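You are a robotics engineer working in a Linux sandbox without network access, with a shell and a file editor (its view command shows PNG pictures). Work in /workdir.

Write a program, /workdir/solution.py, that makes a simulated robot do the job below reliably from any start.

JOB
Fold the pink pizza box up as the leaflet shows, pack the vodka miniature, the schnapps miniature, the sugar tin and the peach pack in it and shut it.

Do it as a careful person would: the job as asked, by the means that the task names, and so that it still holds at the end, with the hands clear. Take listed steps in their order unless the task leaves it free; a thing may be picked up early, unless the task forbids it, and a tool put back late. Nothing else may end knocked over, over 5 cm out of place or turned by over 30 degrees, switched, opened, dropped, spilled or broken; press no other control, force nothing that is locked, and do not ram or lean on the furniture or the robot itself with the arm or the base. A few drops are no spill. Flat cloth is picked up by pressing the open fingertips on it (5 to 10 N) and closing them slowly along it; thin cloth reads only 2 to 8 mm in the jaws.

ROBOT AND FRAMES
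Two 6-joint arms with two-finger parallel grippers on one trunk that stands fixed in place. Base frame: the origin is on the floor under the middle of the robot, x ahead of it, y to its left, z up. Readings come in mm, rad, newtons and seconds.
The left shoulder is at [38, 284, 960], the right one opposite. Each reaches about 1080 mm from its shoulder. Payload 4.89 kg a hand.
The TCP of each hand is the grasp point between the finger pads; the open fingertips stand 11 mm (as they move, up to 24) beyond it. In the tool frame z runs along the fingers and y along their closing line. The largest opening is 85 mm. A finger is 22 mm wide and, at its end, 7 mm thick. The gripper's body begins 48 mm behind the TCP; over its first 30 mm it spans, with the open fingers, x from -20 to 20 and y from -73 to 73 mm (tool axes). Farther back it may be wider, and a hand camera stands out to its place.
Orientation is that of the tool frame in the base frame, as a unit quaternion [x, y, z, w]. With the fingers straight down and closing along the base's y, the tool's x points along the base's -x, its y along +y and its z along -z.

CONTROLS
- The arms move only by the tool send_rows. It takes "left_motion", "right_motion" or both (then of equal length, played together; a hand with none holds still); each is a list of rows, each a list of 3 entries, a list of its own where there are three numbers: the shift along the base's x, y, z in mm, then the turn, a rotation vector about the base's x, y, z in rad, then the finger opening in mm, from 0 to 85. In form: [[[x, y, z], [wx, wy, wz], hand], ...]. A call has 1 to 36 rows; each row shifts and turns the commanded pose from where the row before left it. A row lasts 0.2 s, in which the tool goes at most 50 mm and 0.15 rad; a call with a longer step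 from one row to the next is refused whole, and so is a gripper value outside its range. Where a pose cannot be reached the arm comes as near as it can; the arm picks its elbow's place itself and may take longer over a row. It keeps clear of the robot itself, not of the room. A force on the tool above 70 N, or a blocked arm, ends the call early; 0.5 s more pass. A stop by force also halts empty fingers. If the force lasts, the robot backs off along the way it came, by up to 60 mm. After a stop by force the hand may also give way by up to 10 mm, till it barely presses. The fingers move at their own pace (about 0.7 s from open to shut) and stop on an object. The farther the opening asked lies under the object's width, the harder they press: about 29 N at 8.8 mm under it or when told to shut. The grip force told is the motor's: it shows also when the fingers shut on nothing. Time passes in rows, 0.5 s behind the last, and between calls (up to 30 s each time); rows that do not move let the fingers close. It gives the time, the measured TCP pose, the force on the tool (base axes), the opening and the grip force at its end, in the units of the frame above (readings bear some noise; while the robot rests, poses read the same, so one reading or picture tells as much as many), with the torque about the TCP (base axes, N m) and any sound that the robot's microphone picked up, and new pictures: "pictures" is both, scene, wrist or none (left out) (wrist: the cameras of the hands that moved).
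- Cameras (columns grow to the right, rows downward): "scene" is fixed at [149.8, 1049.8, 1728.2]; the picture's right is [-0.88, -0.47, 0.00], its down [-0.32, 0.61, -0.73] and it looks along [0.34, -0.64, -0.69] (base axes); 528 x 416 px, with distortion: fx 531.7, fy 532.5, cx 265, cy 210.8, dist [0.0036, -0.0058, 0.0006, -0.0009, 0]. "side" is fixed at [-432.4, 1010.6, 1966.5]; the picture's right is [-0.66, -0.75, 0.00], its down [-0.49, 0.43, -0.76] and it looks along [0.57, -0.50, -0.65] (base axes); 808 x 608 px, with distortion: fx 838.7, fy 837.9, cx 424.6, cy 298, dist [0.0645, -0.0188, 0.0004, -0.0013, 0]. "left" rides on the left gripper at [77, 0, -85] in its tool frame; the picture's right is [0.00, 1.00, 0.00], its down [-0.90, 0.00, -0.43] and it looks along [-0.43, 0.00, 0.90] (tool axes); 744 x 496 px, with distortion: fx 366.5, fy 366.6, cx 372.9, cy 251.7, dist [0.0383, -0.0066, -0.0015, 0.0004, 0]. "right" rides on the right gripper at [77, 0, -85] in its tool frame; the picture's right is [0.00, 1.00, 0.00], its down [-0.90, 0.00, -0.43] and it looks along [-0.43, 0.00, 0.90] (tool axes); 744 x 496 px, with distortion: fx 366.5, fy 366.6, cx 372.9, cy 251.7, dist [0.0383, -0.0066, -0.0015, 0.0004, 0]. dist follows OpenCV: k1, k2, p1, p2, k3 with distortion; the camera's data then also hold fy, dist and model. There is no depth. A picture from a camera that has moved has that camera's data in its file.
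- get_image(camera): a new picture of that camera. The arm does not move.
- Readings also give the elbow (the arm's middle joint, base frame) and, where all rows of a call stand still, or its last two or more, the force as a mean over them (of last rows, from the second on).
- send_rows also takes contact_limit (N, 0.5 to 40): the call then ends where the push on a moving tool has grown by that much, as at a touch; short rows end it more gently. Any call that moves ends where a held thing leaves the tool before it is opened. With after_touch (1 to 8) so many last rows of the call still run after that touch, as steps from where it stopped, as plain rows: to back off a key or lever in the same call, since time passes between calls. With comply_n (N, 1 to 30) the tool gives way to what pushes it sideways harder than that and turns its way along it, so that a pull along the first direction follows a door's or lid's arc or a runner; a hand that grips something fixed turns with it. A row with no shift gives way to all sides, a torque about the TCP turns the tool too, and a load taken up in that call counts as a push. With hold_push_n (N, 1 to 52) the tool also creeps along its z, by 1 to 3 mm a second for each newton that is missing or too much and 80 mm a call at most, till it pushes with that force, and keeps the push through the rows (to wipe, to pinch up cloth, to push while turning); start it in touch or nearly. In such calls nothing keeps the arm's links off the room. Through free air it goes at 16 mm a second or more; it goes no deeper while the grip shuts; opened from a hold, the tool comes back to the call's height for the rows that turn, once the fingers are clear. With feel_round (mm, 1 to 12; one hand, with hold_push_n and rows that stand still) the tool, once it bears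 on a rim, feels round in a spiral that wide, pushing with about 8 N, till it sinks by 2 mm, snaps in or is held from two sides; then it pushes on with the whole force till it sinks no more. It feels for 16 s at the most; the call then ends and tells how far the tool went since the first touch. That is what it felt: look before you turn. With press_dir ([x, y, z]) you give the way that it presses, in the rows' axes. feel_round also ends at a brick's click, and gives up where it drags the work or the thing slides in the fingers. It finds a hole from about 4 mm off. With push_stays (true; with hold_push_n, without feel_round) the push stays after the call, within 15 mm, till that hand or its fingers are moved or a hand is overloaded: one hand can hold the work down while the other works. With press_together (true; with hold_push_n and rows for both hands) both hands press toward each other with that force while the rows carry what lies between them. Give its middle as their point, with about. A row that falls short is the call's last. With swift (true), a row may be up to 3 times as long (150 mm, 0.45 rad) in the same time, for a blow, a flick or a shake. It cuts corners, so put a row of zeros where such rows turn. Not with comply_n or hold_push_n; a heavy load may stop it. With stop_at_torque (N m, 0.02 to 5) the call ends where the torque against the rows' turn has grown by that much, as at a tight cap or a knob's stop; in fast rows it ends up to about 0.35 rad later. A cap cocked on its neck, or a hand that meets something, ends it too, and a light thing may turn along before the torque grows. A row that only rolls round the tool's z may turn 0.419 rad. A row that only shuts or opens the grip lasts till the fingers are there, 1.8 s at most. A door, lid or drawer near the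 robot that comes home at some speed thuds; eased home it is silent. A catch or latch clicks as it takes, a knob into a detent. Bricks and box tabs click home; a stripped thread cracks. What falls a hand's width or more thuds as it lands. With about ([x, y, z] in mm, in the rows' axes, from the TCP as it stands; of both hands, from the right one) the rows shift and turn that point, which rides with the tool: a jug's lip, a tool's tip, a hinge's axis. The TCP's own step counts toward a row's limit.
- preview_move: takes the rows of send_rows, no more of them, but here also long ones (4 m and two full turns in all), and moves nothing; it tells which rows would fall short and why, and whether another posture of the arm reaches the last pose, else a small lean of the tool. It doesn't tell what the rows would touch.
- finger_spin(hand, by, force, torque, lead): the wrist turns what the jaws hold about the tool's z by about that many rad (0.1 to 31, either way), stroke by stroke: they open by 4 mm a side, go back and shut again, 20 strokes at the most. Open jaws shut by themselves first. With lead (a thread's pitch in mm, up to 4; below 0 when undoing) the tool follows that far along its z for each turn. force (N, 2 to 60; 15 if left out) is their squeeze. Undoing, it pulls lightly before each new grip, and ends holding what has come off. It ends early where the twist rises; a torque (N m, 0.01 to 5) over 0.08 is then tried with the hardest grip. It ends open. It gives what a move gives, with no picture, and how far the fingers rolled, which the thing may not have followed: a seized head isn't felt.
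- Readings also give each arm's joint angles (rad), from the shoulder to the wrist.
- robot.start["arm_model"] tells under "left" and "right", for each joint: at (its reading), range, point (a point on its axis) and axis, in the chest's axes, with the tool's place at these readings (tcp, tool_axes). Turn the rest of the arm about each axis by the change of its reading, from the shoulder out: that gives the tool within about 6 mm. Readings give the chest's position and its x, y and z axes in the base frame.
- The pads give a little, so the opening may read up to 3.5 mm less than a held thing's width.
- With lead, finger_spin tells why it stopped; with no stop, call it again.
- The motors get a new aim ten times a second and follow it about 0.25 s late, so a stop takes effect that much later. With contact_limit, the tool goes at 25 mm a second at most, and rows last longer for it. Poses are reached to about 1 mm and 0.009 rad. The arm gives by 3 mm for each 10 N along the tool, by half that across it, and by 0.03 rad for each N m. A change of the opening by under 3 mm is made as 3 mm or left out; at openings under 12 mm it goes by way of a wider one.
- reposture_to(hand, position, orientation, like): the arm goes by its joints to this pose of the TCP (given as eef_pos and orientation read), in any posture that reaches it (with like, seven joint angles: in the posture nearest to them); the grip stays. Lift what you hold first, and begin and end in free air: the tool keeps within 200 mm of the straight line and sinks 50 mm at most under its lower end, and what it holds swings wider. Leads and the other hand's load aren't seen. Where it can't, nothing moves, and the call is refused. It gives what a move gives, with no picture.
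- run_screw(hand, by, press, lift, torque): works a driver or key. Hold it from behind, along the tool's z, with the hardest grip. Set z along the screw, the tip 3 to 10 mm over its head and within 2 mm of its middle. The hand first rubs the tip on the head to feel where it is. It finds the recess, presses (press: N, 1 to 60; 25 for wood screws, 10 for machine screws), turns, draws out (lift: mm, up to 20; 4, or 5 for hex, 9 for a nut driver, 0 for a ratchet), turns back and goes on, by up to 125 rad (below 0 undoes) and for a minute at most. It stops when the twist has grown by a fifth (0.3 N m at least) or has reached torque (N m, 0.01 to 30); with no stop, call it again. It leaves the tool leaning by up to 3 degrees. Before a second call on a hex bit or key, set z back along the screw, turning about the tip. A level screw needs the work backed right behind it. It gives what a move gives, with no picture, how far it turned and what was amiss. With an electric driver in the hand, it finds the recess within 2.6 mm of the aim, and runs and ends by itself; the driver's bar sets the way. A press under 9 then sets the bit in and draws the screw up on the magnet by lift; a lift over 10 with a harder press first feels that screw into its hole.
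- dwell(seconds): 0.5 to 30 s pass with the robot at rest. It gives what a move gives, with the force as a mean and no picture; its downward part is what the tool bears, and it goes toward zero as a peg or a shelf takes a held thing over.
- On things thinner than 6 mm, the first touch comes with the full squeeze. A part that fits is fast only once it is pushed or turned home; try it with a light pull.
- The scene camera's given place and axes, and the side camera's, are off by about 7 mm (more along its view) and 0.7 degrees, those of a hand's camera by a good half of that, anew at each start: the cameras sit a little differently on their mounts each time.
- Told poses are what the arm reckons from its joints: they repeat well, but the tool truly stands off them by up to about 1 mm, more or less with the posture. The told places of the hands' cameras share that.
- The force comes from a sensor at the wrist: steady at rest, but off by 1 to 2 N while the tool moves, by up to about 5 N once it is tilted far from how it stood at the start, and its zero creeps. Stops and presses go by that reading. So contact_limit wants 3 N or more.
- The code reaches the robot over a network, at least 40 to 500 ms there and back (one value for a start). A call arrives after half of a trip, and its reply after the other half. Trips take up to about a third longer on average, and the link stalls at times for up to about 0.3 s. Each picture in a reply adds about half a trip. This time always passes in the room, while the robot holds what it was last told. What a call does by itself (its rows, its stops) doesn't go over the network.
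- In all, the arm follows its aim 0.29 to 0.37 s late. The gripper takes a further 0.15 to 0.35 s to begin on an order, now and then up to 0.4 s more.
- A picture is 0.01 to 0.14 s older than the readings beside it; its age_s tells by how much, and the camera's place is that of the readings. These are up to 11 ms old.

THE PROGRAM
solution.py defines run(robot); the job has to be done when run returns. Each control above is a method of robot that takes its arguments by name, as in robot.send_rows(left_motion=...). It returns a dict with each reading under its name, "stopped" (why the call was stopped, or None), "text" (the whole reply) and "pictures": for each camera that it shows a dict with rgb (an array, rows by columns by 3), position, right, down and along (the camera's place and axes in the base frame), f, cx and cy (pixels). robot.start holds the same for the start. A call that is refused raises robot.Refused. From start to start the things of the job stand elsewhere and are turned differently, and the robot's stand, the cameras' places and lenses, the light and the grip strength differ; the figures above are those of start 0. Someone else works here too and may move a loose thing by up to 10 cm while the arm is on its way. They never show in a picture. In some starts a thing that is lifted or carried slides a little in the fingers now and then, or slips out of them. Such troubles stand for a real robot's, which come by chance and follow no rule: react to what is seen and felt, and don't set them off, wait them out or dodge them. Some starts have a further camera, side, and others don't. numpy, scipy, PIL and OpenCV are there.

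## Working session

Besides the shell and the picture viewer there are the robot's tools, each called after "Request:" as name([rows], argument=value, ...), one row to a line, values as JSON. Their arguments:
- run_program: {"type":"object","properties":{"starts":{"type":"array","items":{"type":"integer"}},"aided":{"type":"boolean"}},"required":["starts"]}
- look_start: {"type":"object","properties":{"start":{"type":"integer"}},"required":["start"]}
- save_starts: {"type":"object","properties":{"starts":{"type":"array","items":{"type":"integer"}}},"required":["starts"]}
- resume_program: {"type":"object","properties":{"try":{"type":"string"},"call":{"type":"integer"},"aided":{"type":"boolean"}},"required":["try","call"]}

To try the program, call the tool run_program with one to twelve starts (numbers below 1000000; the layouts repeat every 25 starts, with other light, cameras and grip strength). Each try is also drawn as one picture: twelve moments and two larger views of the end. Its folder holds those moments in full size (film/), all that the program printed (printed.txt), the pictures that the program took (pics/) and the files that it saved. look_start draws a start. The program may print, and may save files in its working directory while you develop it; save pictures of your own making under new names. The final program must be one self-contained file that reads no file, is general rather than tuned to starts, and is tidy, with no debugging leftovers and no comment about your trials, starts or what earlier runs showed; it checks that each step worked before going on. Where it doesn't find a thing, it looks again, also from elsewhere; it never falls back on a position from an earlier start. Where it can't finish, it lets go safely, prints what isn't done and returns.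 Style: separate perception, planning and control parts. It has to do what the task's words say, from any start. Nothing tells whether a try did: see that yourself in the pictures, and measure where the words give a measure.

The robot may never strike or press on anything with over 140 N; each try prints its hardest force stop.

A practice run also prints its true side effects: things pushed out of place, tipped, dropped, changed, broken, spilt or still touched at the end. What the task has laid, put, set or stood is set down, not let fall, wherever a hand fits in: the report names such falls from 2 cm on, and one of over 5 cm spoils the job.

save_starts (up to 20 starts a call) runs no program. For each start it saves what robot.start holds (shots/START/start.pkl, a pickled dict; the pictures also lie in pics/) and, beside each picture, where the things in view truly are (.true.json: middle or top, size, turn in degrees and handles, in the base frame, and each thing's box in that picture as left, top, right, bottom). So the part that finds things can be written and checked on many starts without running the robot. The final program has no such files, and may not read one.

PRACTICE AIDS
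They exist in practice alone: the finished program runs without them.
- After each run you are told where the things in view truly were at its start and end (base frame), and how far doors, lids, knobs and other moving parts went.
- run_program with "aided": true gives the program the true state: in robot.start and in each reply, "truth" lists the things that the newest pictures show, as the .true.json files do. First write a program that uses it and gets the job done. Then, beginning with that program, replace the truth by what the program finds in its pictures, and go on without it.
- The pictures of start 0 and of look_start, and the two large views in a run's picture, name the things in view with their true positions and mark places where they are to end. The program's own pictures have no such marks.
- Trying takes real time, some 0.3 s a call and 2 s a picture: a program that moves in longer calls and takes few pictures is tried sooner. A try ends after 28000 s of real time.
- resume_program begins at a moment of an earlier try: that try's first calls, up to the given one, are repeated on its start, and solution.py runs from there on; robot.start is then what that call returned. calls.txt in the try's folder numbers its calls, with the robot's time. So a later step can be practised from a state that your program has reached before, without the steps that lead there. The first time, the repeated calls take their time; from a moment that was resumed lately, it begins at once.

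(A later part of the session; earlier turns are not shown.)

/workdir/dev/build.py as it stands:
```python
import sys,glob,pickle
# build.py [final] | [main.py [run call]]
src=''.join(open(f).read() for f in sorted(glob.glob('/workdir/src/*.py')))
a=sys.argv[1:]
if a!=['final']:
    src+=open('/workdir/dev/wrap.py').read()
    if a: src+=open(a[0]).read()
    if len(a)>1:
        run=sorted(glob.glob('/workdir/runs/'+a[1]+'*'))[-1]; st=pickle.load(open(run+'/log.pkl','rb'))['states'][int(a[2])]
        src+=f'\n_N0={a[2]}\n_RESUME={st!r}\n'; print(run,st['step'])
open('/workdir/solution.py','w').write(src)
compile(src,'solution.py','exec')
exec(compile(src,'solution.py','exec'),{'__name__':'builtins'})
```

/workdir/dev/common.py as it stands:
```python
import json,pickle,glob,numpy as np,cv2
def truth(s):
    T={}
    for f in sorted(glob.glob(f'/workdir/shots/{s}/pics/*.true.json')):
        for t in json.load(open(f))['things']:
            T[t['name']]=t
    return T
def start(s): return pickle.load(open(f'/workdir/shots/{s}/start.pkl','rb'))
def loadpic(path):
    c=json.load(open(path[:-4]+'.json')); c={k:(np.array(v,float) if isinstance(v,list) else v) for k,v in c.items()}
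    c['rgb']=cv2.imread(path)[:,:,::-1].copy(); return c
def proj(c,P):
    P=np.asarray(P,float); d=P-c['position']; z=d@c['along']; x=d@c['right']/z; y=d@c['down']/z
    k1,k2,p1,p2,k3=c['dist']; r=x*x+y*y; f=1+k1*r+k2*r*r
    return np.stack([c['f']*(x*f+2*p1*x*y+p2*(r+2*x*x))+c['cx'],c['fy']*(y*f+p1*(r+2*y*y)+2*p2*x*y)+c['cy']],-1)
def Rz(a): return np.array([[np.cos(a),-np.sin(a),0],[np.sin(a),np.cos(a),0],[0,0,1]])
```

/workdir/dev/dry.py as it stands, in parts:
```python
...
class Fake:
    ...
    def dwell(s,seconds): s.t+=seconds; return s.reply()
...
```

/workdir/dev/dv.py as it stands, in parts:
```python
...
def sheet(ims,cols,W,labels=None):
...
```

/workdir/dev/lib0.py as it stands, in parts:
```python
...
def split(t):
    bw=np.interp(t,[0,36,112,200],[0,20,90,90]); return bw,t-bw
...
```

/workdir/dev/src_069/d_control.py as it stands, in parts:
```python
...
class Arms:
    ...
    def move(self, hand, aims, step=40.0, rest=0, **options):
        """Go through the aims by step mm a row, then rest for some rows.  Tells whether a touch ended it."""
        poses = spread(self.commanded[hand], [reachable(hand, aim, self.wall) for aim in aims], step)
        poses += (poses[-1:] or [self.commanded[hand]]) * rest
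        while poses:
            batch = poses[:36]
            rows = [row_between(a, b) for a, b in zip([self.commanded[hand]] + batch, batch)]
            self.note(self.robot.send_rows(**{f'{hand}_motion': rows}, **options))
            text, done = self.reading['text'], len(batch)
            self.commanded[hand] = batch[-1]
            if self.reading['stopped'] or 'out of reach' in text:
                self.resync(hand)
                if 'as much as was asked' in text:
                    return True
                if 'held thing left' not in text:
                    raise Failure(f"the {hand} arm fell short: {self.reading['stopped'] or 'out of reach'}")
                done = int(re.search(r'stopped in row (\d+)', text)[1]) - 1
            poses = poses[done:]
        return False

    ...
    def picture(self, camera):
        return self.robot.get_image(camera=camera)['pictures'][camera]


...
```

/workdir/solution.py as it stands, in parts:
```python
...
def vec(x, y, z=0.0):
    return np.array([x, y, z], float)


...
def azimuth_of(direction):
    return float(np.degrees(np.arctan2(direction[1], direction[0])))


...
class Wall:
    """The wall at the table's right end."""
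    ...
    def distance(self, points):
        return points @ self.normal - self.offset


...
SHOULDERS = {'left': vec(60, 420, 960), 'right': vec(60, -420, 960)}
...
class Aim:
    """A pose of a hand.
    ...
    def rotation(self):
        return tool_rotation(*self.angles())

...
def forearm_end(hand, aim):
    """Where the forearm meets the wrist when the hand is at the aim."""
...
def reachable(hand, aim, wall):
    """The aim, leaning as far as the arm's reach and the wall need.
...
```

View /workdir/runs/071_start320/film.png

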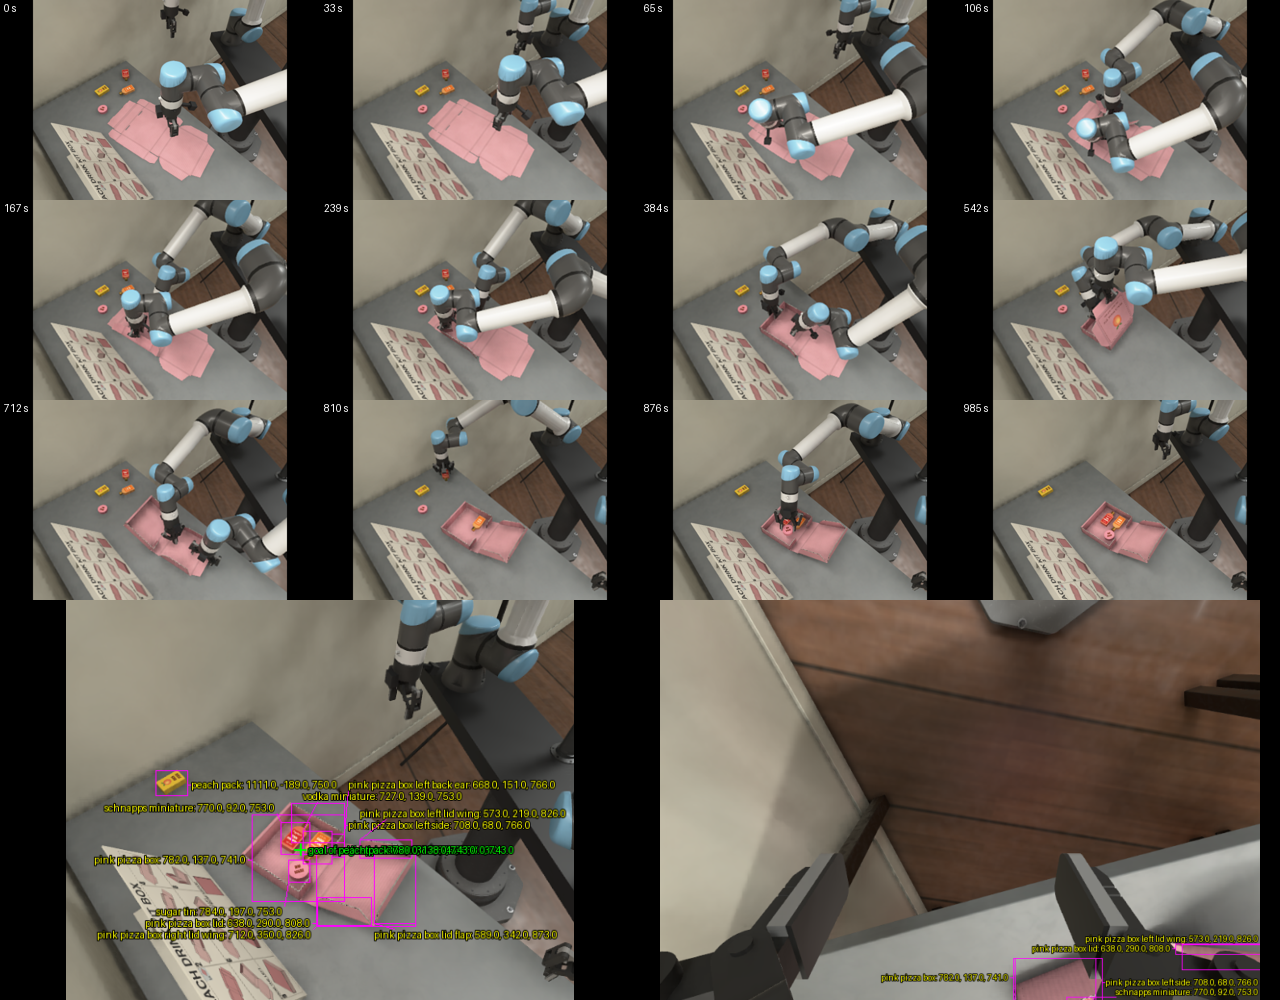

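```bash
cd /workdir/dev && cat t_moved2.py | head -60; cat m_from.py from.sh sec.sh; python3 - <<'E'
from dv import *
W=pickle.load(open('walls.pkl','rb')); print(type(W), list(W.items())[:2] if isinstance(W,dict) else W[:2])
E
```

```text
from dv import *
import time
W=pickle.load(open('walls.pkl','rb')); A=[v for v in logged('058_start50') if v['tag'][-1].startswith('pack')][0]['angles']
F="22suga 58 -351;1peac 241 -339;13peac 115 -452;18peac 211 -264;7vodk -313 -408;18suga 212 -129;20suga 84 -351;1peac 259 -251;15peac 175 -394;1peac 258 -301;9peac 314 -365;14peac 80 -364;15peac 164 -346;7vodk -259 -414;3suga 300 -48;4suga 233 -176;13peac 31 -505;15peac 128 -448;18suga 211 -193;20suga 108 -279;13peac 67 -478;18suga 222 -177;19suga 180 -198;20suga 105 -327;0schn -222 -413;13peac 105 -525;15peac 162 -313;18peac 200 -278"
def one(f):
    i,nm,x,y=re.match(r'(\d+)(\w+) (\S+) (\S+)',f).groups(); i=int(i); T=truth(i); t=T['pink pizza box']; wall=Wall(*W[i]); box=Box(vec(*t['centre'][:2],740),t['yaw'],A)
    d=np.clip(560-box.local(SHOULDERS['left'])[1],0,95); box.origin=box.place(vec(0,-d*(d>10)))
    N=list(GOODS); N=N[[n[:4] for n in N].index(nm):]; things={n:Thing(vec(*T[n]['centre'][:2],740),T[n]['yaw']+90,n) for n in N}
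    th=replace(things.pop(N[0]),origin=box.place(vec(float(x),float(y)))); t0=time.time()
    try: top,sh=best_slide(th,box,wall,obstacles_for(th,box,things)); r=f'ok {sh[:2].round()} lean{np.hypot(top.pitch,top.roll):.0f}'
    except Failure as e: r=str(e)[4:26]
    return f"{i}{nm} {th.origin[:2].round()} yaw{(th.yaw)%180:.0f} {r} {time.time()-t0:.0f}s"
from multiprocessing import Pool
print('; '.join(Pool(4).map(one,F.split(';'))))
def _main(bench):
    titles=[s[0] for s in STEPS]
    a=[i for i,t in enumerate(titles) if _FIRST in t][0]; b=[i for i,t in enumerate(titles) if _LAST in t][0]
    exec(_PRE)
    for step in STEPS[a:b+1]:
        if not carry_out(bench,*step): print('FAILED',step[0]); return
#!/bin/bash
# from.sh RUN first last [call] [pre]
cd /workdir; n=${4:-$(grep -B1 -m1 "^   # .*$2" runs/$1/log.txt | head -1 | cut -d' ' -f1)}
python3 dev/build.py dev/m_from.py $1 $n >/dev/null; printf '_FIRST="%s"; _LAST="%s"; _PRE="%s"\n' "$2" "$3" "$5" >> solution.py; echo call $n
#!/bin/bash
# sec.sh RUN "title" [n lines] [width]
awk -v t="$2" '/^   #/{on=index($0,t)>0} on' /workdir/runs/$1/log.txt | grep -v "hold:\|park:\|touch_down\|view_from:1" | sed -E 's/ [0-9]+s / /; s/\[.stopped in row ([0-9]+) \((left|right) hand\): (.{22})[^]]*\]/STOP\1 \3/; s/ -?0?\.[0-9]? ?\]([-+][0-9])/]\1/' | head -${3:-40} | cut -c1-${4:-170}
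<class 'dict'> [(0, (array([-0.5,  0.9,  0. ]), np.float64(-744.1194443350103))), (1, (array([-0.5,  0.9,  0. ]), np.float64(-659.1858428704205)))]
```

```bash
cd /workdir && python3 dev/build.py && ls shots | head -60 | tr '\n' ' '; cat dev/reach.py | head -60
```

```text
0 1 10 11 12 13 14 15 16 17 18 19 2 20 21 22 23 24 3 4 5 6 7 8 9 from common import *
np.set_printoptions(precision=0,suppress=True,linewidth=200)
for s in range(25):
    T=truth(s); b=T['pink pizza box']; c=np.array(b['centre']); B=Rz(np.radians(b['yaw']))
    def d(p,h): return np.linalg.norm((c+B@np.array([*p,0]))[:2]-[60,420*h])
    lf=T.get('leaflet',dict(yaw=0,centre=[0,9999,0])); LB=Rz(np.radians(lf['yaw'])); 
    def dl(p):
        q=(c+B@np.array([*p,0])-lf['centre'])@LB; return abs(q[1])-96.5, q[0]
    print(s,c[:2],b['yaw'],'R:',np.array([d(p,-1) for p in[(-55,0),(0,-195),(0,-88),(0,155),(-60,200),(-138,200),(0,300)]]),'L:',np.array([d(p,1) for p in[(150,0),(125,-135),(138,200),(-138,200),(0,354),(0,-88)]]),'leaf',np.array([dl(p) for p in[(148,-148),(150,0),(138,200),(138,290)]]).ravel())
```

```bash
cd /workdir/dev && tail -3 ../solution.py && cat t_moved.py && python3 - <<'E'
from dv import *
W=pickle.load(open('walls.pkl','rb')); wall=Wall(*W[20]); print(wall, wall.distance(vec(1112,-188)))
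for p in (vec(1112,-188,760),vec(1150,-160,760),vec(1183,-140,760)):
  for turn in (0,30,60,90,120,-30):
    a=Aim(p,azimuth_of(wall.normal)+turn)
    try:
        r=reachable('right',a,wall); e=forearm_end('right',r); print(p,turn,'ok roll %.0f pitch %.0f'%(r.roll,r.pitch),'tilt %.0f'%np.degrees(np.arccos(-r.rotation()[2,2])),e,wall.distance(e))
    except Failure as e: print(p,turn,e)
for p in (vec(1112,-188,760),vec(1183,-140,760)):
  az=azimuth_of(SHOULDERS['right']-p)
  print([ (l,round(np.linalg.norm(forearm_end('right',Aim(p,az,pitch=l))-SHOULDERS['right']))) for l in range(0,91,10)])
E
```

```text
    _P.log.flush()
    _pickle.dump(dict(views=_P.views,states=_P.states),open('log.pkl','wb'))
    print('calls',_P.n,'cpu %.0f'%(_time.process_time()-t0))
from dv import *
import time
# a thing moved by up to 100 mm: is there a plan for all four?
W=pickle.load(open('walls.pkl','rb')); A=[v for v in logged('058_start50') if v['tag'][-1].startswith('pack')][0]['angles']
def one(k):
    i=k%25; rng=np.random.default_rng(k); T=truth(i); t=T['pink pizza box']; wall=Wall(*W[i]); box=Box(vec(*t['centre'][:2],740),t['yaw'],A)
    d=np.clip(560-box.local(SHOULDERS['left'])[1],0,95); box.origin=box.place(vec(0,-d*(d>10)))
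    things={n:Thing(vec(*T[n]['centre'][:2],740),T[n]['yaw']+90,n) for n in GOODS}; n=list(GOODS)[k//25%4]
    for _ in range(99):
        m=replace(things[n],origin=things[n].origin+rng.uniform(40,100)*heading(rng.uniform(0,360))); P=surface_points(m)
        if obstacles_for(m,box,things).query(P)[0].min()>3 and wall.distance(P).min()>30 and not box.contains(m.origin): things[n]=m; break
    out=[]
    for n in GOODS:
        th=things.pop(n); ob=obstacles_for(th,box,things)
        if best_transfer(th,box,wall,ob): continue
        try: top,sh=best_slide(th,box,wall,ob); r=room_for_hand(top,wall,ob); out.append('slide' if r>1 else f'tight{i}{n[:4]}{r:.0f}')
        except Failure as e: out.append(f'FAIL{i}{n[:4]}{box.local(th.origin)[:2].round()}w{wall.distance(th.origin):.0f}')
    return out
from multiprocessing import Pool
from collections import Counter
print(Counter(sum(Pool(4).map(one,range(600)),[])))
Wall(normal=array([-0.5,  0.9,  0. ]), offset=np.float64(-793.1858428704205)) 74.37306695894631
[1112. -188.  760.] 0 the right hand does not reach [1112. -188.  760.]
[1112. -188.  760.] 30 the right hand does not reach [1112. -188.  760.]
[1112. -188.  760.] 60 the right hand does not reach [1112. -188.  760.]
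[1112. -188.  760.] 90 the right hand does not reach [1112. -188.  760.]
[1112. -188.  760.] 120 the right hand does not reach [1112. -188.  760.]
[1112. -188.  760.] -30 the right hand does not reach [1112. -188.  760.]
[1150. -160.  760.] 0 the right hand does not reach [1150. -160.  760.]
[1150. -160.  760.] 30 the right hand does not reach [1150. -160.  760.]
[1150. -160.  760.] 60 the right hand does not reach [1150. -160.  760.]
[1150. -160.  760.] 90 the right hand does not reach [1150. -160.  760.]
[1150. -160.  760.] 120 the right hand does not reach [1150. -160.  760.]
[1150. -160.  760.] -30 the right hand does not reach [1150. -160.  760.]
[1183. -140.  760.] 0 the right hand does not reach [1183. -140.  760.]
[1183. -140.  760.] 30 the right hand does not reach [1183. -140.  760.]
[1183. -140.  760.] 60 the right hand does not reach [1183. -140.  760.]
[1183. -140.  760.] 90 the right hand does not reach [1183. -140.  760.]
[1183. -140.  760.] 120 the right hand does not reach [1183. -140.  760.]
[1183. -140.  760.] -30 the right hand does not reach [1183. -140.  760.]
[(0, 971), (10, 925), (20, 883), (30, 848), (40, 822), (50, 805), (60, 801), (70, 808), (80, 826), (90, 855)]
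[(0, 1052), (10, 1006), (20, 964), (30, 929), (40, 902), (50, 886), (60, 880), (70, 887), (80, 904), (90, 931)]
```

Request:
run_program(starts=[320,321,312], aided=true)

```text
start 320: the program ran to its end; ended at 963 s after 385 calls; force stops 0; side effects: none; picture: runs/072_start320/film.png
truly, at the start (base frame, mm): pink pizza box middle [789.0, 141.0, 741.0], turned 45.0 degrees; vodka miniature middle [866.0, -138.0, 750.0], turned -68.0 degrees; pink pizza box inside top [788.0, 143.0, 743.0], turned 45.0 degrees; schnapps miniature middle [857.0, -275.0, 750.0], turned -2.0 degrees; sugar tin middle [1012.0, -24.0, 750.0], turned 147.0 degrees; peach pack middle [1012.0, -170.0, 750.0], turned -57.0 degrees; pink pizza box back wall middle [707.0, 224.0, 741.0], turned to -0.0 degrees (shut 90.0, open 0.0); pink pizza box lid middle [629.0, 303.0, 741.0], turned to 0.0 degrees (shut 90.0, open 0.0); pink pizza box right back ear middle [797.0, 312.0, 741.0], turned to 0.0 degrees (shut 90.0, open 0.0); pink pizza box right lid wing middle [709.0, 387.0, 741.0], turned to 0.0 degrees (shut 90.0, open 0.0); pink pizza box left lid wing middle [544.0, 224.0, 741.0], turned to 0.0 degrees (shut 90.0, open 0.0); pink pizza box lid flap middle [554.0, 379.0, 741.0], turned to 0.0 degrees (shut 90.0, open 0.0); pink pizza box left back ear middle [618.0, 135.0, 741.0], turned to 0.0 degrees (shut 90.0, open 0.0); pink pizza box right side middle [879.0, 230.0, 741.0], turned to 0.0 degrees (shut 90.0, open 0.0); pink pizza box left side middle [699.0, 53.0, 741.0], turned to 0.0 degrees (shut 90.0, open 0.0); leaflet middle [1006.0, 353.0, 873.0], turned -60.0 degrees
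truly, at the end (base frame, mm): pink pizza box middle [781.0, 137.0, 741.0], turned 44.0 degrees; vodka miniature middle [730.0, 143.0, 753.0], turned -46.0 degrees; pink pizza box inside top [780.0, 138.0, 743.0], turned 44.0 degrees; schnapps miniature middle [772.0, 95.0, 753.0], turned 134.0 degrees; sugar tin middle [784.0, 199.0, 753.0], turned -178.0 degrees; peach pack middle [833.0, 153.0, 753.0], turned -46.0 degrees; pink pizza box left side middle [708.0, 67.0, 766.0], turned to 90.2 degrees (shut 90.0, open 0.0); pink pizza box left lid wing middle [709.0, 74.0, 770.0], turned to 94.4 degrees (shut 90.0, open 0.0); pink pizza box left back ear middle [667.0, 150.0, 766.0], turned to 89.4 degrees (shut 90.0, open 0.0); pink pizza box left front ear middle [790.0, 23.0, 766.0], turned to 89.6 degrees (shut 90.0, open 0.0)
truly, parts that move: pink pizza box back wall turns from 90 (shut) to 0 (open) degrees: -0 at the start, -0 to 90.5 on the way, 87.5 at the end; pink pizza box lid turns from 90 (shut) to 0 (open) degrees: 0 at the start, 0 to 93.5 on the way, 93.5 at the end; pink pizza box right back ear turns from 90 (shut) to 0 (open) degrees: 0 at the start, -27.9 to 154.4 on the way, 90.8 at the end; pink pizza box right lid wing turns from 90 (shut) to 0 (open) degrees: 0 at the start, 0 to 159.6 on the way, 93.8 at the end; pink pizza box left lid wing turns from 90 (shut) to 0 (open) degrees: 0 at the start, 0 to 160.1 on the way, 94.4 at the end; pink pizza box lid flap turns from 90 (shut) to 0 (open) degrees: 0 at the start, 0 to 127.1 on the way, 86.2 at the end; pink pizza box left back ear turns from 90 (shut) to 0 (open) degrees: 0 at the start, -41.1 to 154.1 on the way, 89.4 at the end; pink pizza box right side turns from 90 (shut) to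 0 (open) degrees: 0 at the start, 0 to 146.7 on the way, 89.4 at the end
The box is folded, packed and shut.
calls 385 cpu 30

start 321: the program ran to its end; ended at 1057 s after 387 calls; force stops 0; side effects: none; picture: runs/072_start321/film.png
truly, at the start (base frame, mm): pink pizza box middle [706.0, 195.0, 741.0], turned 52.0 degrees; vodka miniature middle [685.0, -90.0, 750.0], turned -45.0 degrees; pink pizza box inside top [704.0, 196.0, 743.0], turned 52.0 degrees; schnapps miniature middle [779.0, -239.0, 750.0], turned -142.0 degrees; sugar tin middle [855.0, -57.0, 750.0], turned -68.0 degrees; peach pack middle [1020.0, -137.0, 750.0], turned 84.0 degrees; pink pizza box back wall middle [614.0, 267.0, 741.0], turned to -0.0 degrees (shut 90.0, open 0.0); pink pizza box right side middle [783.0, 294.0, 741.0], turned to 0.0 degrees (shut 90.0, open 0.0); pink pizza box right back ear middle [692.0, 366.0, 741.0], turned to 0.0 degrees (shut 90.0, open 0.0); pink pizza box left side middle [628.0, 96.0, 741.0], turned to 0.0 degrees (shut 90.0, open 0.0); pink pizza box left back ear middle [537.0, 167.0, 741.0], turned to 0.0 degrees (shut 90.0, open 0.0); pink pizza box front wall middle [797.0, 123.0, 741.0], turned to -0.0 degrees (shut 90.0, open 0.0); pink pizza box lid middle [527.0, 335.0, 741.0], turned to 0.0 degrees (shut 90.0, open 0.0); leaflet middle [933.0, 382.0, 873.0], turned -58.0 degrees; pink pizza box right front ear middle [876.0, 222.0, 741.0], turned to -0.0 degrees (shut 90.0, open 0.0); pink pizza box wall top middle [819.0, 106.0, 741.0], turned to -0.0 degrees (shut 90.0, open 0.0)
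truly, at the end (base frame, mm): pink pizza box middle [701.0, 192.0, 741.0], turned 53.0 degrees; vodka miniature middle [646.0, 188.0, 753.0], turned -36.0 degrees; pink pizza box inside top [700.0, 193.0, 743.0], turned 53.0 degrees; schnapps miniature middle [696.0, 146.0, 753.0], turned -37.0 degrees; sugar tin middle [691.0, 253.0, 753.0], turned -20.0 degrees; peach pack middle [747.0, 213.0, 753.0], turned 143.0 degrees; pink pizza box left side middle [640.0, 110.0, 766.0], turned to 89.5 degrees (shut 90.0, open 0.0); pink pizza box left lid wing middle [640.0, 118.0, 770.0], turned to 94.6 degrees (shut 90.0, open 0.0); pink pizza box left back ear middle [586.0, 186.0, 766.0], turned to 89.4 degrees (shut 90.0, open 0.0); pink pizza box left front ear middle [728.0, 81.0, 766.0], turned to 89.6 degrees (shut 90.0, open 0.0)
truly, parts that move: pink pizza box back wall turns from 90 (shut) to 0 (open) degrees: -0 at the start, -0 to 90.6 on the way, 87.5 at the end; pink pizza box right side turns from 90 (shut) to 0 (open) degrees: 0 at the start, 0 to 149.9 on the way, 89.6 at the end; pink pizza box right back ear turns from 90 (shut) to 0 (open) degrees: 0 at the start, -41.1 to 153.9 on the way, 90.6 at the end; pink pizza box left side turns from 90 (shut) to 0 (open) degrees: 0 at the start, 0 to 149.4 on the way, 89.5 at the end; pink pizza box left back ear turns from 90 (shut) to 0 (open) degrees: 0 at the start, -39.5 to 155.4 on the way, 89.4 at the end; pink pizza box front wall turns from 90 (shut) to 0 (open) degrees: -0 at the start, -0 to 90.9 on the way, 89.4 at the end; pink pizza box lid turns from 90 (shut) to 0 (open) degrees: 0 at the start, 0 to 93.3 on the way, 93.3 at the end; pink pizza box right front ear turns from 90 (shut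) to 0 (open) degrees: -0 at the start, -41.2 to 137.9 on the way, 89.6 at the end
Trying to find the blank: the right hand does not reach [ 525. -195.  997.].
The box is folded, packed and shut.
calls 387 cpu 29

start 312: the program ran to its end; ended at 970 s after 379 calls; force stops 0; side effects: none; picture: runs/072_start312/film.png
truly, at the start (base frame, mm): pink pizza box middle [634.0, 282.0, 741.0], turned 14.0 degrees; vodka miniature middle [716.0, -164.0, 750.0], turned -75.0 degrees; pink pizza box inside top [633.0, 284.0, 743.0], turned 14.0 degrees; schnapps miniature middle [796.0, 44.0, 750.0], turned -30.0 degrees; sugar tin middle [883.0, 133.0, 750.0], turned 177.0 degrees; peach pack middle [936.0, -112.0, 750.0], turned -157.0 degrees; pink pizza box back wall middle [605.0, 395.0, 741.0], turned to -0.0 degrees (shut 90.0, open 0.0); pink pizza box lid middle [577.0, 502.0, 741.0], turned to 0.0 degrees (shut 90.0, open 0.0); pink pizza box left back ear middle [483.0, 363.0, 741.0], turned to 0.0 degrees (shut 90.0, open 0.0); pink pizza box left lid wing middle [464.0, 476.0, 741.0], turned to 0.0 degrees (shut 90.0, open 0.0); pink pizza box right back ear middle [727.0, 425.0, 741.0], turned to 0.0 degrees (shut 90.0, open 0.0); pink pizza box right lid wing middle [689.0, 534.0, 741.0], turned to 0.0 degrees (shut 90.0, open 0.0); pink pizza box left side middle [512.0, 251.0, 741.0], turned to 0.0 degrees (shut 90.0, open 0.0); pink pizza box lid flap middle [551.0, 605.0, 741.0], turned to 0.0 degrees (shut 90.0, open 0.0); pink pizza box left front ear middle [541.0, 137.0, 741.0], turned to -0.0 degrees (shut 90.0, open 0.0); pink pizza box right side middle [756.0, 313.0, 741.0], turned to 0.0 degrees (shut 90.0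, open 0.0)
truly, at the end (base frame, mm): pink pizza box middle [653.0, 189.0, 741.0], turned 14.0 degrees; vodka miniature middle [607.0, 219.0, 753.0], turned -76.0 degrees; pink pizza box inside top [652.0, 191.0, 743.0], turned 14.0 degrees; schnapps miniature middle [620.0, 156.0, 753.0], turned -76.0 degrees; sugar tin middle [683.0, 242.0, 753.0], turned -176.0 degrees; peach pack middle [703.0, 176.0, 753.0], turned -78.0 degrees; pink pizza box left front ear middle [603.0, 86.0, 766.0], turned to 89.6 degrees (shut 90.0, open 0.0); pink pizza box left side middle [554.0, 165.0, 766.0], turned to 89.8 degrees (shut 90.0, open 0.0); pink pizza box wall top middle [674.0, 103.0, 791.0], turned to 88.8 degrees (shut 90.0, open 0.0); pink pizza box left lid wing middle [559.0, 171.0, 770.0], turned to 94.3 degrees (shut 90.0, open 0.0); pink pizza box front wall middle [674.0, 100.0, 766.0], turned to 89.4 degrees (shut 90.0, open 0.0); pink pizza box inner wall middle [673.0, 107.0, 767.0], turned to 90.4 degrees (shut 90.0, open 0.0); pink pizza box lid flap middle [672.0, 111.0, 768.0], turned to 86.4 degrees (shut 90.0, open 0.0); pink pizza box left back ear middle [560.0, 258.0, 766.0], turned to 89.4 degrees (shut 90.0, open 0.0); pink pizza box lid middle [651.0, 196.0, 789.0], turned to 93.3 degrees (shut 90.0, open 0.0)
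truly, parts that move: pink pizza box back wall turns from 90 (shut) to 0 (open) degrees: -0 at the start, -0.1 to 90.6 on the way, 87.5 at the end; pink pizza box lid turns from 90 (shut) to 0 (open) degrees: 0 at the start, 0 to 93.3 on the way, 93.3 at the end; pink pizza box left back ear turns from 90 (shut) to 0 (open) degrees: 0 at the start, -40.4 to 155.4 on the way, 89.4 at the end; pink pizza box left lid wing turns from 90 (shut) to 0 (open) degrees: 0 at the start, 0 to 160.2 on the way, 94.3 at the end; pink pizza box right back ear turns from 90 (shut) to 0 (open) degrees: 0 at the start, -33.1 to 155.2 on the way, 91.5 at the end; pink pizza box right lid wing turns from 90 (shut) to 0 (open) degrees: 0 at the start, 0 to 159.7 on the way, 94.1 at the end; pink pizza box left side turns from 90 (shut) to 0 (open) degrees: 0 at the start, 0 to 149.7 on the way, 89.8 at the end; pink pizza box lid flap turns from 90 (shut) to 0 (open) degrees: 0 at the start, 0 to 129.5 on the way, 86.4 at the end
The box is folded, packed and shut.
calls 379 cpu 26
```

```bash
cd /workdir/dev && cat jumps.py; timeout 500 python3 t_moved.py; cat t_wall2.py; grep -n -m3 -B12 "# fold the left side" ../runs/072_start321/log.txt | cut -c1-150 | head -5; head -24 ../runs/072_start321/log.txt | cut -c1-150
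```

```text
import re,sys,glob
for d in sorted(sum((glob.glob('/workdir/runs/'+a+'*') for a in sys.argv[1:]),[])):
    prev=None; pp=''; title=''
    for l in open(d+'/log.txt'):
        if l.startswith('   #'): title=l[5:].split(' cpu')[0]; continue
        m=re.search(r'err\[ *(\S+) +(\S+) +[^\]]*\]([-+][\d.]+)',l)
        if not m: continue
        e=[float(x) for x in m.groups()]
        if prev and 'PIC' not in pp and 'room' not in title and 'blank' not in title and (max(abs(e[0]-prev[0]),abs(e[1]-prev[1]))>3.5 or abs(e[2]-prev[2])>1.5): print(d[-8:],title,' '.join(l.split()[:3]),[round(a-b,1) for a,b in zip(e,prev)])
        prev=e; pp=l
Counter({'slide': 241, 'FAIL22suga[  58. -351.]w254': 1, 'FAIL1peac[ 241. -339.]w126': 1, 'FAIL13peac[ 115. -452.]w180': 1, 'FAIL18peac[ 211. -264.]w98': 1, 'FAIL7vodk[-313. -408.]w62': 1, 'FAIL18suga[ 212. -129.]w230': 1, 'FAIL20suga[  84. -351.]w205': 1, 'FAIL1peac[ 259. -251.]w214': 1, 'FAIL15peac[ 175. -394.]w242': 1, 'FAIL1peac[ 258. -301.]w164': 1, 'FAIL9peac[ 314. -365.]w74': 1, 'FAIL14peac[  80. -364.]w157': 1, 'FAIL15peac[ 164. -346.]w285': 1, 'FAIL7vodk[-259. -414.]w75': 1, 'FAIL3suga[300. -48.]w286': 1, 'FAIL4suga[ 233. -176.]w304': 1, 'FAIL13peac[  31. -505.]w109': 1, 'FAIL15peac[ 128. -448.]w177': 1, 'FAIL18suga[ 211. -193.]w167': 1, 'FAIL20suga[ 108. -279.]w280': 1, 'FAIL13peac[  67. -478.]w144': 1, 'FAIL18suga[ 222. -177.]w180': 1, 'FAIL19suga[ 180. -198.]w324': 1, 'FAIL20suga[ 105. -327.]w233': 1, 'FAIL0schn[-222. -413.]w132': 1, 'FAIL13peac[ 105. -525.]w107': 1, 'FAIL15peac[ 162. -313.]w316': 1, 'FAIL18peac[ 200. -278.]w86': 1})
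from dv import *
import os
W=pickle.load(open('walls.pkl','rb'))
runs=[d.split('/')[-1] for d in sorted(glob.glob('/workdir/runs/0[3-5]*')) if os.path.exists(d+'/log.txt') and 'find the blank' in open(d+'/log.txt').read(200) and d.split('/')[-1][:3]>='034']
def one(r):
  try:
    i=int(r.split('start')[1]); A=logged(r); L=[v for v in A if v['tag'][-1].startswith('survey')][:14]; M=A[-1]['mounts']
    if not M: return None
    t=truth(i%25)['pink pizza box']; o=vec(*t['centre'][:2],740)
    T=Wall(*W[i%25]); out=[]
    raw=[mkview(v) for v in L]; cal=[mkview(v,np.array(M[v['camera']])) for v in L]
    al=[mkview(v) for v in L]; b=Box(np.array(A[14]['origin']),A[14]['yaw']); b2,M2=calibrate(b,al,0.3)
    for vs in (raw[:3],cal,al):
        w=find_wall(vs,WORK_AREA+vec(300,-330)); p=o-T.distance(o)*T.normal
        out.append((round(azimuth_of(w.normal)),round(w.distance(p))))
    return i%25,i,out,np.round(b.local(o)[:2],1),np.round(b2.local(o)[:2],1)
  except Exception as e: print(r,e)
from multiprocessing import Pool
R=sorted({r[1]:r for r in Pool(4).map(one,runs) if r}.values(),key=lambda r:r[:2])
for r in R: print(*r)
23-22 0s view_from:2<survey:5 PIC left err[4.8 -4.3 -8.5]+0.1
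24-23 47s view_from:1<survey:5 L[-29.4 229.8 120.1] p-0 g85.2 F[-0.5 0.1 0.8] err[4.9 -4.3 -8.5]+0.2
25-24 0s view_from:2<survey:5 PIC left err[4.9 -4.3 -8.5]+0.2
26-25 51s view_from:1<survey:5 L[-0.1 200. 130.6] p0 g85.2 F[-0.4 -0.1 0.1] err[4.9 -4.3 -8.5]+0.2
27-26 0s view_from:2<survey:5 PIC left err[4.9 -4.3 -8.5]+0.2
   # find the blank cpu 0
1 0s spot_blank:6<survey:2 PIC scene err[5.8 95. 0. ]+52.1 vodk[-15. -190. 10.]y45t0 schn[79. -339. 10.]y308t0 suga[155. -157. 10.]y22t0 peac[320. -23
2 0s spot_blank:6<survey:2 PIC left err[5.8 95. 0. ]+52.1
3 0s spot_blank:6<survey:2 PIC right err[5.8 95. 0. ]+52.1
4 8s park:9<survey:4 L[137.8 511.1 200.1] p0 g85.2 F[0.4 -0.2 0.1] err[2.6 -7. -0.6]-0.1
5 0s spot_blank:6<survey:2 PIC scene err[2.6 -7. -0.6]-0.1
6 0s spot_blank:6<survey:2 PIC left err[2.6 -7. -0.6]-0.1
7 0s spot_blank:6<survey:2 PIC right err[2.6 -7. -0.6]-0.1
8 14s view_from:1<survey:5 R[-60.3 -119.9 130.2] p0 g85.2 F[0.6 0.1 -0.4] err[4.9 -4.3 -8.5]+0.2
9 0s view_from:2<survey:5 PIC right err[4.9 -4.3 -8.5]+0.2
10 17s view_from:1<survey:5 R[-60.6 20.3 240.5] p-0 g85.2 F[-0.3 -0.5 0.2] err[4.9 -4.3 -8.5]+0.2
11 0s view_from:2<survey:5 PIC right err[4.9 -4.3 -8.5]+0.2
12 21s view_from:1<survey:5 R[-69.8 -60.4 120.1] p-0 g85.2 F[-0.7 0.6 0.5] err[4.9 -4.3 -8.5]+0.2
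13 0s view_from:2<survey:5 PIC right err[4.9 -4.3 -8.5]+0.2
14 26s view_from:1<survey:5 R[-60.3 -110.3 219.7] p0 g85.2 F[-0.5 0.1 -0.5] err[4.9 -4.3 -8.5]+0.2
15 0s view_from:2<survey:5 PIC right err[4.9 -4.3 -8.5]+0.2
16 29s view_from:1<survey:5 R[-89.3 89.5 120.6] p0 g85.2 F[-0.3 0.2 0.4] err[4.9 -4.3 -8.5]+0.2
17 0s view_from:2<survey:5 PIC right err[4.9 -4.3 -8.5]+0.2
18 34s park:9<survey:4 R[-444.3 7.8 199.4] p0 g85.2 F[-1. -0. 0.3] err[5. -4.5 -8.5]+0.1
19 38s view_from:1<survey:5 L[20.9 -60.4 150.4] p-0 g85.2 F[-0.4 0.6 -0.1] err[4.9 -4.3 -8.5]+0.2
20 0s view_from:2<survey:5 PIC left err[4.9 -4.3 -8.5]+0.2
21 42s view_from:1<survey:5 L[-0.6 200.1 240.1] p0 g85.2 F[-0.1 0.2 0. ] err[4.8 -4.3 -8.5]+0.1
22 0s view_from:2<survey:5 PIC left err[4.8 -4.3 -8.5]+0.1
23 47s view_from:1<survey:5 L[-29.4 229.8 120.1] p-0 g85.2 F[-0.5 0.1 0.8] err[4.9 -4.3 -8.5]+0.2
```

```bash
cd /workdir && awk '$2>150 && $2<260' runs/071_start320/calls.txt | tr '\n' ';' | sed 's/send_rows/r/g; s/get_image/PIC/g; s/ s / /g'; echo; awk -v t="right front ear" '/^   #/{on=index($0,t)>0} on' runs/072_start320/log.txt | cut -c1-190
```

```text
65 155.2 r;66 158.5 r;67 166.6 dwell;68 169.3 r;69 170.9 r;70 171.0 PIC;71 176.3 r;72 180.2 r;73 183.6 r;74 183.7 PIC;75 185.9 r;76 188.1 r;77 189.6 r;78 194.6 r;79 194.7 PIC;80 196.6 r;81 199.4 r;82 206.1 r;83 210.1 r;84 213.4 r;85 213.5 PIC;86 215.8 r;87 217.9 r;88 219.5 r;89 224.4 r;90 224.6 PIC;91 227.3 r;92 231.5 r;93 239.1 dwell;94 241.2 r;95 242.8 r;96 245.2 r;97 246.3 r;98 247.9 r;99 248.0 PIC;100 253.7 r;101 257.6 r;
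   # fold the right front ear cpu 5
73 183s view_from:1<find_box:3 R[-49.6 0.6 118.9] p22 g0.0 F[0.9 -1.5 -0.9] err[-2.1 -0.6 -0.3]+0.1
74 0s view_from:2<find_box:3 PIC right err[-2.1 -0.6 -0.3]+0.1
75 186s hold:6<fold_ear:12 R[-49.7 -0.6 9.1] p22 g0.0 F[1.1 -1.1 -0.6] err[-1. -0.4 -0.3]-0.0
76 188s press:2<hold:8 R[-49.6 -0.6 6.3] p22 g0.0 F[-6.6 0. 30.6] err[-1. -0.4 -0.3]-0.0
77 189s press:2<hold:10 R[-49.6 -0.5 6.5] p23 g0.0 F[2.3 -1.3 29.7] err[-1. -0.4 -0.3]-0.0
78 194s view_from:1<look:2 L[145.8 -106.3 110.9] p11 g0.0 F[-0.4 0.6 -0.1] err[-1. -0.4 -0.3]-0.0
79 0s view_from:2<look:2 PIC left err[-1. -0.4 -0.3]-0.0
80 196s fold_ear:19 L[145.3 -106.1 22.9] p10 g0.0 F[-0.1 0.4 -0.1] err[-1.2 -0.1 -0.3]+0.3
81 200s fold_ear:20 L[61.8 -65.9 29.3] p4 g0.0 F[-0.5 -0.8 -0.1] err[-3.3 -0.8 -0.3]-0.6 RS=81 RFE=142 WT=1
82 208s wait:1<fold_ear:21 L[61.7 -65.9 29. ] p4 g0.0 F[-0.6 -1.1 -0.2]R[-52. -0.3 6.6] p23 g0.0 F[-5.4 0.2 30.4] err[-3.2 -0.6 -0.3]-0.7
83 210s fold_ear:22 L[75.3 -123.9 110.4] p8 g0.0 F[0.1 -0.1 -0.3] err[-3.2 -0.6 -0.3]-0.7 RS=80 RFE=83
84 212s fold_ear:26 L[133.7 -69. 40.3] p5 g0.0 F[-0.2 -0.1 -0.1] err[-3. -0.8 -0.3]-0.8
85 214s fold_ear:27 L[133.7 -69.6 40.4] p5 g0.0 F[-0.3 0.3 -0.2] err[-2.9 -0.9 -0.3]-0.7 RS=83
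86 215s fold_ear:28 L[134.3 -69.7 109.7] p5 g0.0 F[-0.5 0.2 -0.3] err[-2.9 -0.9 -0.3]-0.7
87 217s view_from:1<look:2 L[60.1 -89.6 130.3] p-0 g0.0 F[0.3 -0.8 0. ] err[-2.9 -0.9 -0.3]-0.7
88 0s view_from:2<look:2 PIC left err[-2.9 -0.9 -0.3]-0.7
89 223s park:9<clear_hands:3 L[35.4 628.5 199.9] p0 g84.9 F[0.6 -0.3 0. ] err[-0.6 -0.1 -0.3]+0.1
90 227s park:9<clear_hands:3 R[-467.1 44. 197.1] p0 g85.2 F[0.6 -0.1 -0.2] err[-0.8 0.1 -0.3]+0.3
```

```bash
cd /workdir && cat > dev/m_x.py <<'E'
def _main(bench):
    r=bench.arms.robot
    print(r.start['text'][:1500])
    for c in ('scene','left','right'): r.get_image(camera=c)
    try: r.get_image(camera='side')
    except Exception as e: print('no side')
    r.dwell(seconds=0.5)
E
python3 dev/build.py dev/m_x.py 072_start320 81
```

```text
/workdir/runs/072_start320 fold_ear:21
```

Request:
resume_program(try="071_start320", call=81, aided=true)

```text
start 320: the program ran to its end; ended at 201 s after 5 calls; force stops 1, the hardest at 70 N; side effects: kit box is still touched; kit box right front ear is still touched; picture: runs/073_start320/film.png
truly, at the start (base frame, mm): pink pizza box middle [789.0, 141.0, 741.0], turned 45.0 degrees; vodka miniature middle [866.0, -138.0, 750.0], turned -68.0 degrees; pink pizza box inside top [788.0, 143.0, 743.0], turned 45.0 degrees; schnapps miniature middle [857.0, -275.0, 750.0], turned -2.0 degrees; sugar tin middle [1012.0, -24.0, 750.0], turned 147.0 degrees; peach pack middle [1012.0, -170.0, 750.0], turned -57.0 degrees; pink pizza box back wall middle [707.0, 224.0, 741.0], turned to -0.0 degrees (shut 90.0, open 0.0); pink pizza box lid middle [629.0, 303.0, 741.0], turned to 0.0 degrees (shut 90.0, open 0.0); pink pizza box right back ear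 middle [797.0, 312.0, 741.0], turned to 0.0 degrees (shut 90.0, open 0.0); pink pizza box right lid wing middle [709.0, 387.0, 741.0], turned to 0.0 degrees (shut 90.0, open 0.0); pink pizza box left lid wing middle [544.0, 224.0, 741.0], turned to 0.0 degrees (shut 90.0, open 0.0); pink pizza box lid flap middle [554.0, 379.0, 741.0], turned to 0.0 degrees (shut 90.0, open 0.0); pink pizza box left back ear middle [618.0, 135.0, 741.0], turned to 0.0 degrees (shut 90.0, open 0.0); pink pizza box right side middle [879.0, 230.0, 741.0], turned to 0.0 degrees (shut 90.0, open 0.0); pink pizza box left side middle [699.0, 53.0, 741.0], turned to 0.0 degrees (shut 90.0, open 0.0); leaflet middle [1006.0, 353.0, 873.0], turned -60.0 degrees
truly, at the end (base frame, mm): pink pizza box middle [786.0, 140.0, 741.0], turned 44.0 degrees; vodka miniature middle [866.0, -138.0, 750.0], turned -68.0 degrees; schnapps miniature middle [857.0, -275.0, 750.0], turned -2.0 degrees; sugar tin middle [1012.0, -24.0, 750.0], turned 147.0 degrees; peach pack middle [1012.0, -170.0, 750.0], turned -57.0 degrees; pink pizza box right front ear middle [917.0, 117.0, 766.0], turned to 50.2 degrees (shut 90.0, open 0.0); pink pizza box left side middle [713.0, 69.0, 766.0], turned to 88.1 degrees (shut 90.0, open 0.0); pink pizza box front wall middle [867.0, 56.0, 742.0], turned to 0.0 degrees (shut 90.0, open 0.0); pink pizza box wall top middle [886.0, 36.0, 742.0], turned to 1.1 degrees (shut 90.0, open 0.0); pink pizza box inner wall middle [905.0, 16.0, 742.0], turned to -0.0 degrees (shut 90.0, open 0.0); pink pizza box right side middle [859.0, 210.0, 766.0], turned to 90.8 degrees (shut 90.0, open 0.0); pink pizza box left back ear middle [627.0, 145.0, 766.0], turned to -18.8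 degrees (shut 90.0, open 0.0); pink pizza box left front ear middle [786.0, -21.0, 766.0], turned to -18.8 degrees (shut 90.0, open 0.0); pink pizza box back wall middle [706.0, 224.0, 741.0], turned to -0.0 degrees (shut 90.0, open 0.0); pink pizza box right back ear middle [784.0, 297.0, 766.0], turned to -13.0 degrees (shut 90.0, open 0.0); pink pizza box lid middle [629.0, 304.0, 741.0], turned to 0.0 degrees (shut 90.0, open 0.0)
truly, parts that move: pink pizza box back wall turns from 90 (shut) to 0 (open) degrees: -0 at the start, -0 to -0 on the way, -0 at the end; pink pizza box lid turns from 90 (shut) to 0 (open) degrees: 0 at the start, 0 to 0 on the way, 0 at the end; pink pizza box right back ear turns from 90 (shut) to 0 (open) degrees: 0 at the start, -29 to 0 on the way, -13 at the end; pink pizza box right lid wing turns from 90 (shut) to 0 (open) degrees: 0 at the start, 0 to 0 on the way, 0 at the end; pink pizza box left lid wing turns from 90 (shut) to 0 (open) degrees: 0 at the start, 0 to 0 on the way, 0 at the end; pink pizza box lid flap turns from 90 (shut) to 0 (open) degrees: 0 at the start, 0 to 0 on the way, 0 at the end; pink pizza box left back ear turns from 90 (shut) to 0 (open) degrees: 0 at the start, -40.9 to 0 on the way, -18.8 at the end; pink pizza box right side turns from 90 (shut) to 0 (open) degrees: 0 at the start, 0 to 147 on the way, 90.8 at the end
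time_s: 199.4
left_eef_pos: [930.3, 112.8, 789.4]
left_orientation: [0.383, 0.922, -0.047, 0.033]
left_force: [1.2, 0.1, -0.2]
left_ft_torque: [-0.01, 0.09, 0.03]
left_grip_width: 0.0
left_finger_force: 21.7
left_joint angles: [0.166, 1.299, 0.0, 0.396, 1.74, 1.464, -0.62]
left_elbow: [463.0, 346.0, 1073.9]
right_eef_pos: [744.6, 100.8, 769.3]
right_orientation: [-0.313, 0.93, 0.06, 0.184]
right_force: [1.4, -0.9, 1.2]
right_ft_torque: [-0.01, 0.21, 0.03]
right_grip_width: 0.0
right_finger_force: 17.8
right_joint angles: [0.476, 0.983, 0.0, 1.246, 2.613, 1.51, -0.161]
right_elbow: [371.0, -252.2, 1195.9]
left joints allow a turn about the tool's z of: [2.443, -3.665]
chest position: [0.0, 0.4, 960.1]
chest axes: [[1.0, 0.0, -0.0001], [0.0, 1.0, -0.0002], [0.0001, 0.0002, 1.0]]
stops so far: 1, the hardest at 70 N
stopped in row 12 (right hand): the force on the tool passed its limit at 70 N (the readings are from after the stop); the commanded pose is now the measured one
calls 86 cpu 0
```

```bash
cd /workdir/dev && ls ../runs/073_start320/pics | grep png | tail -8; cat ../runs/073_start320/log.txt | cut -c1-200; python3 - <<'E'
from dv import *
fs=sorted(glob.glob('/workdir/runs/073_start320/pics/*.png'),key=lambda f:int(f.split('/')[-1].split('_')[0]))[-4:]
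sheet([cv2.imread(f) for f in fs],2,700,[f.split('/')[-1] for f in fs])
E
```

```text
108_scene.png
109_left.png
110_right.png
111_side.png
82 0s _main:3 PIC scene err[-3.7 -0.4 -0.3]-0.6 LS=88 RS=91 LFE=-19 RFE=50 LBE=-19 RBE=-13 WT=1 vodk[-142. -254. 10.]y337t0 schn[-244. -346. 10.]y43t0 suga[42. -275. 10.]y192t0 peac[-60. -380. 10.]y34
83 0s _main:3 PIC left err[-3.7 -0.4 -0.3]-0.6
84 0s _main:3 PIC right err[-3.7 -0.4 -0.3]-0.6
85 0s _main:4 PIC side err[-3.7 -0.4 -0.3]-0.6
86 201s _main:6 L[79.3 -123.9 26.7] p6 g0.0 F[0.1 0.1 0.5]R[-51.3 -0.2 6.9] p22 g0.0 F[0.4 -1.1 0.7] err[-3.7 -0.4 -0.3]-0.6
```

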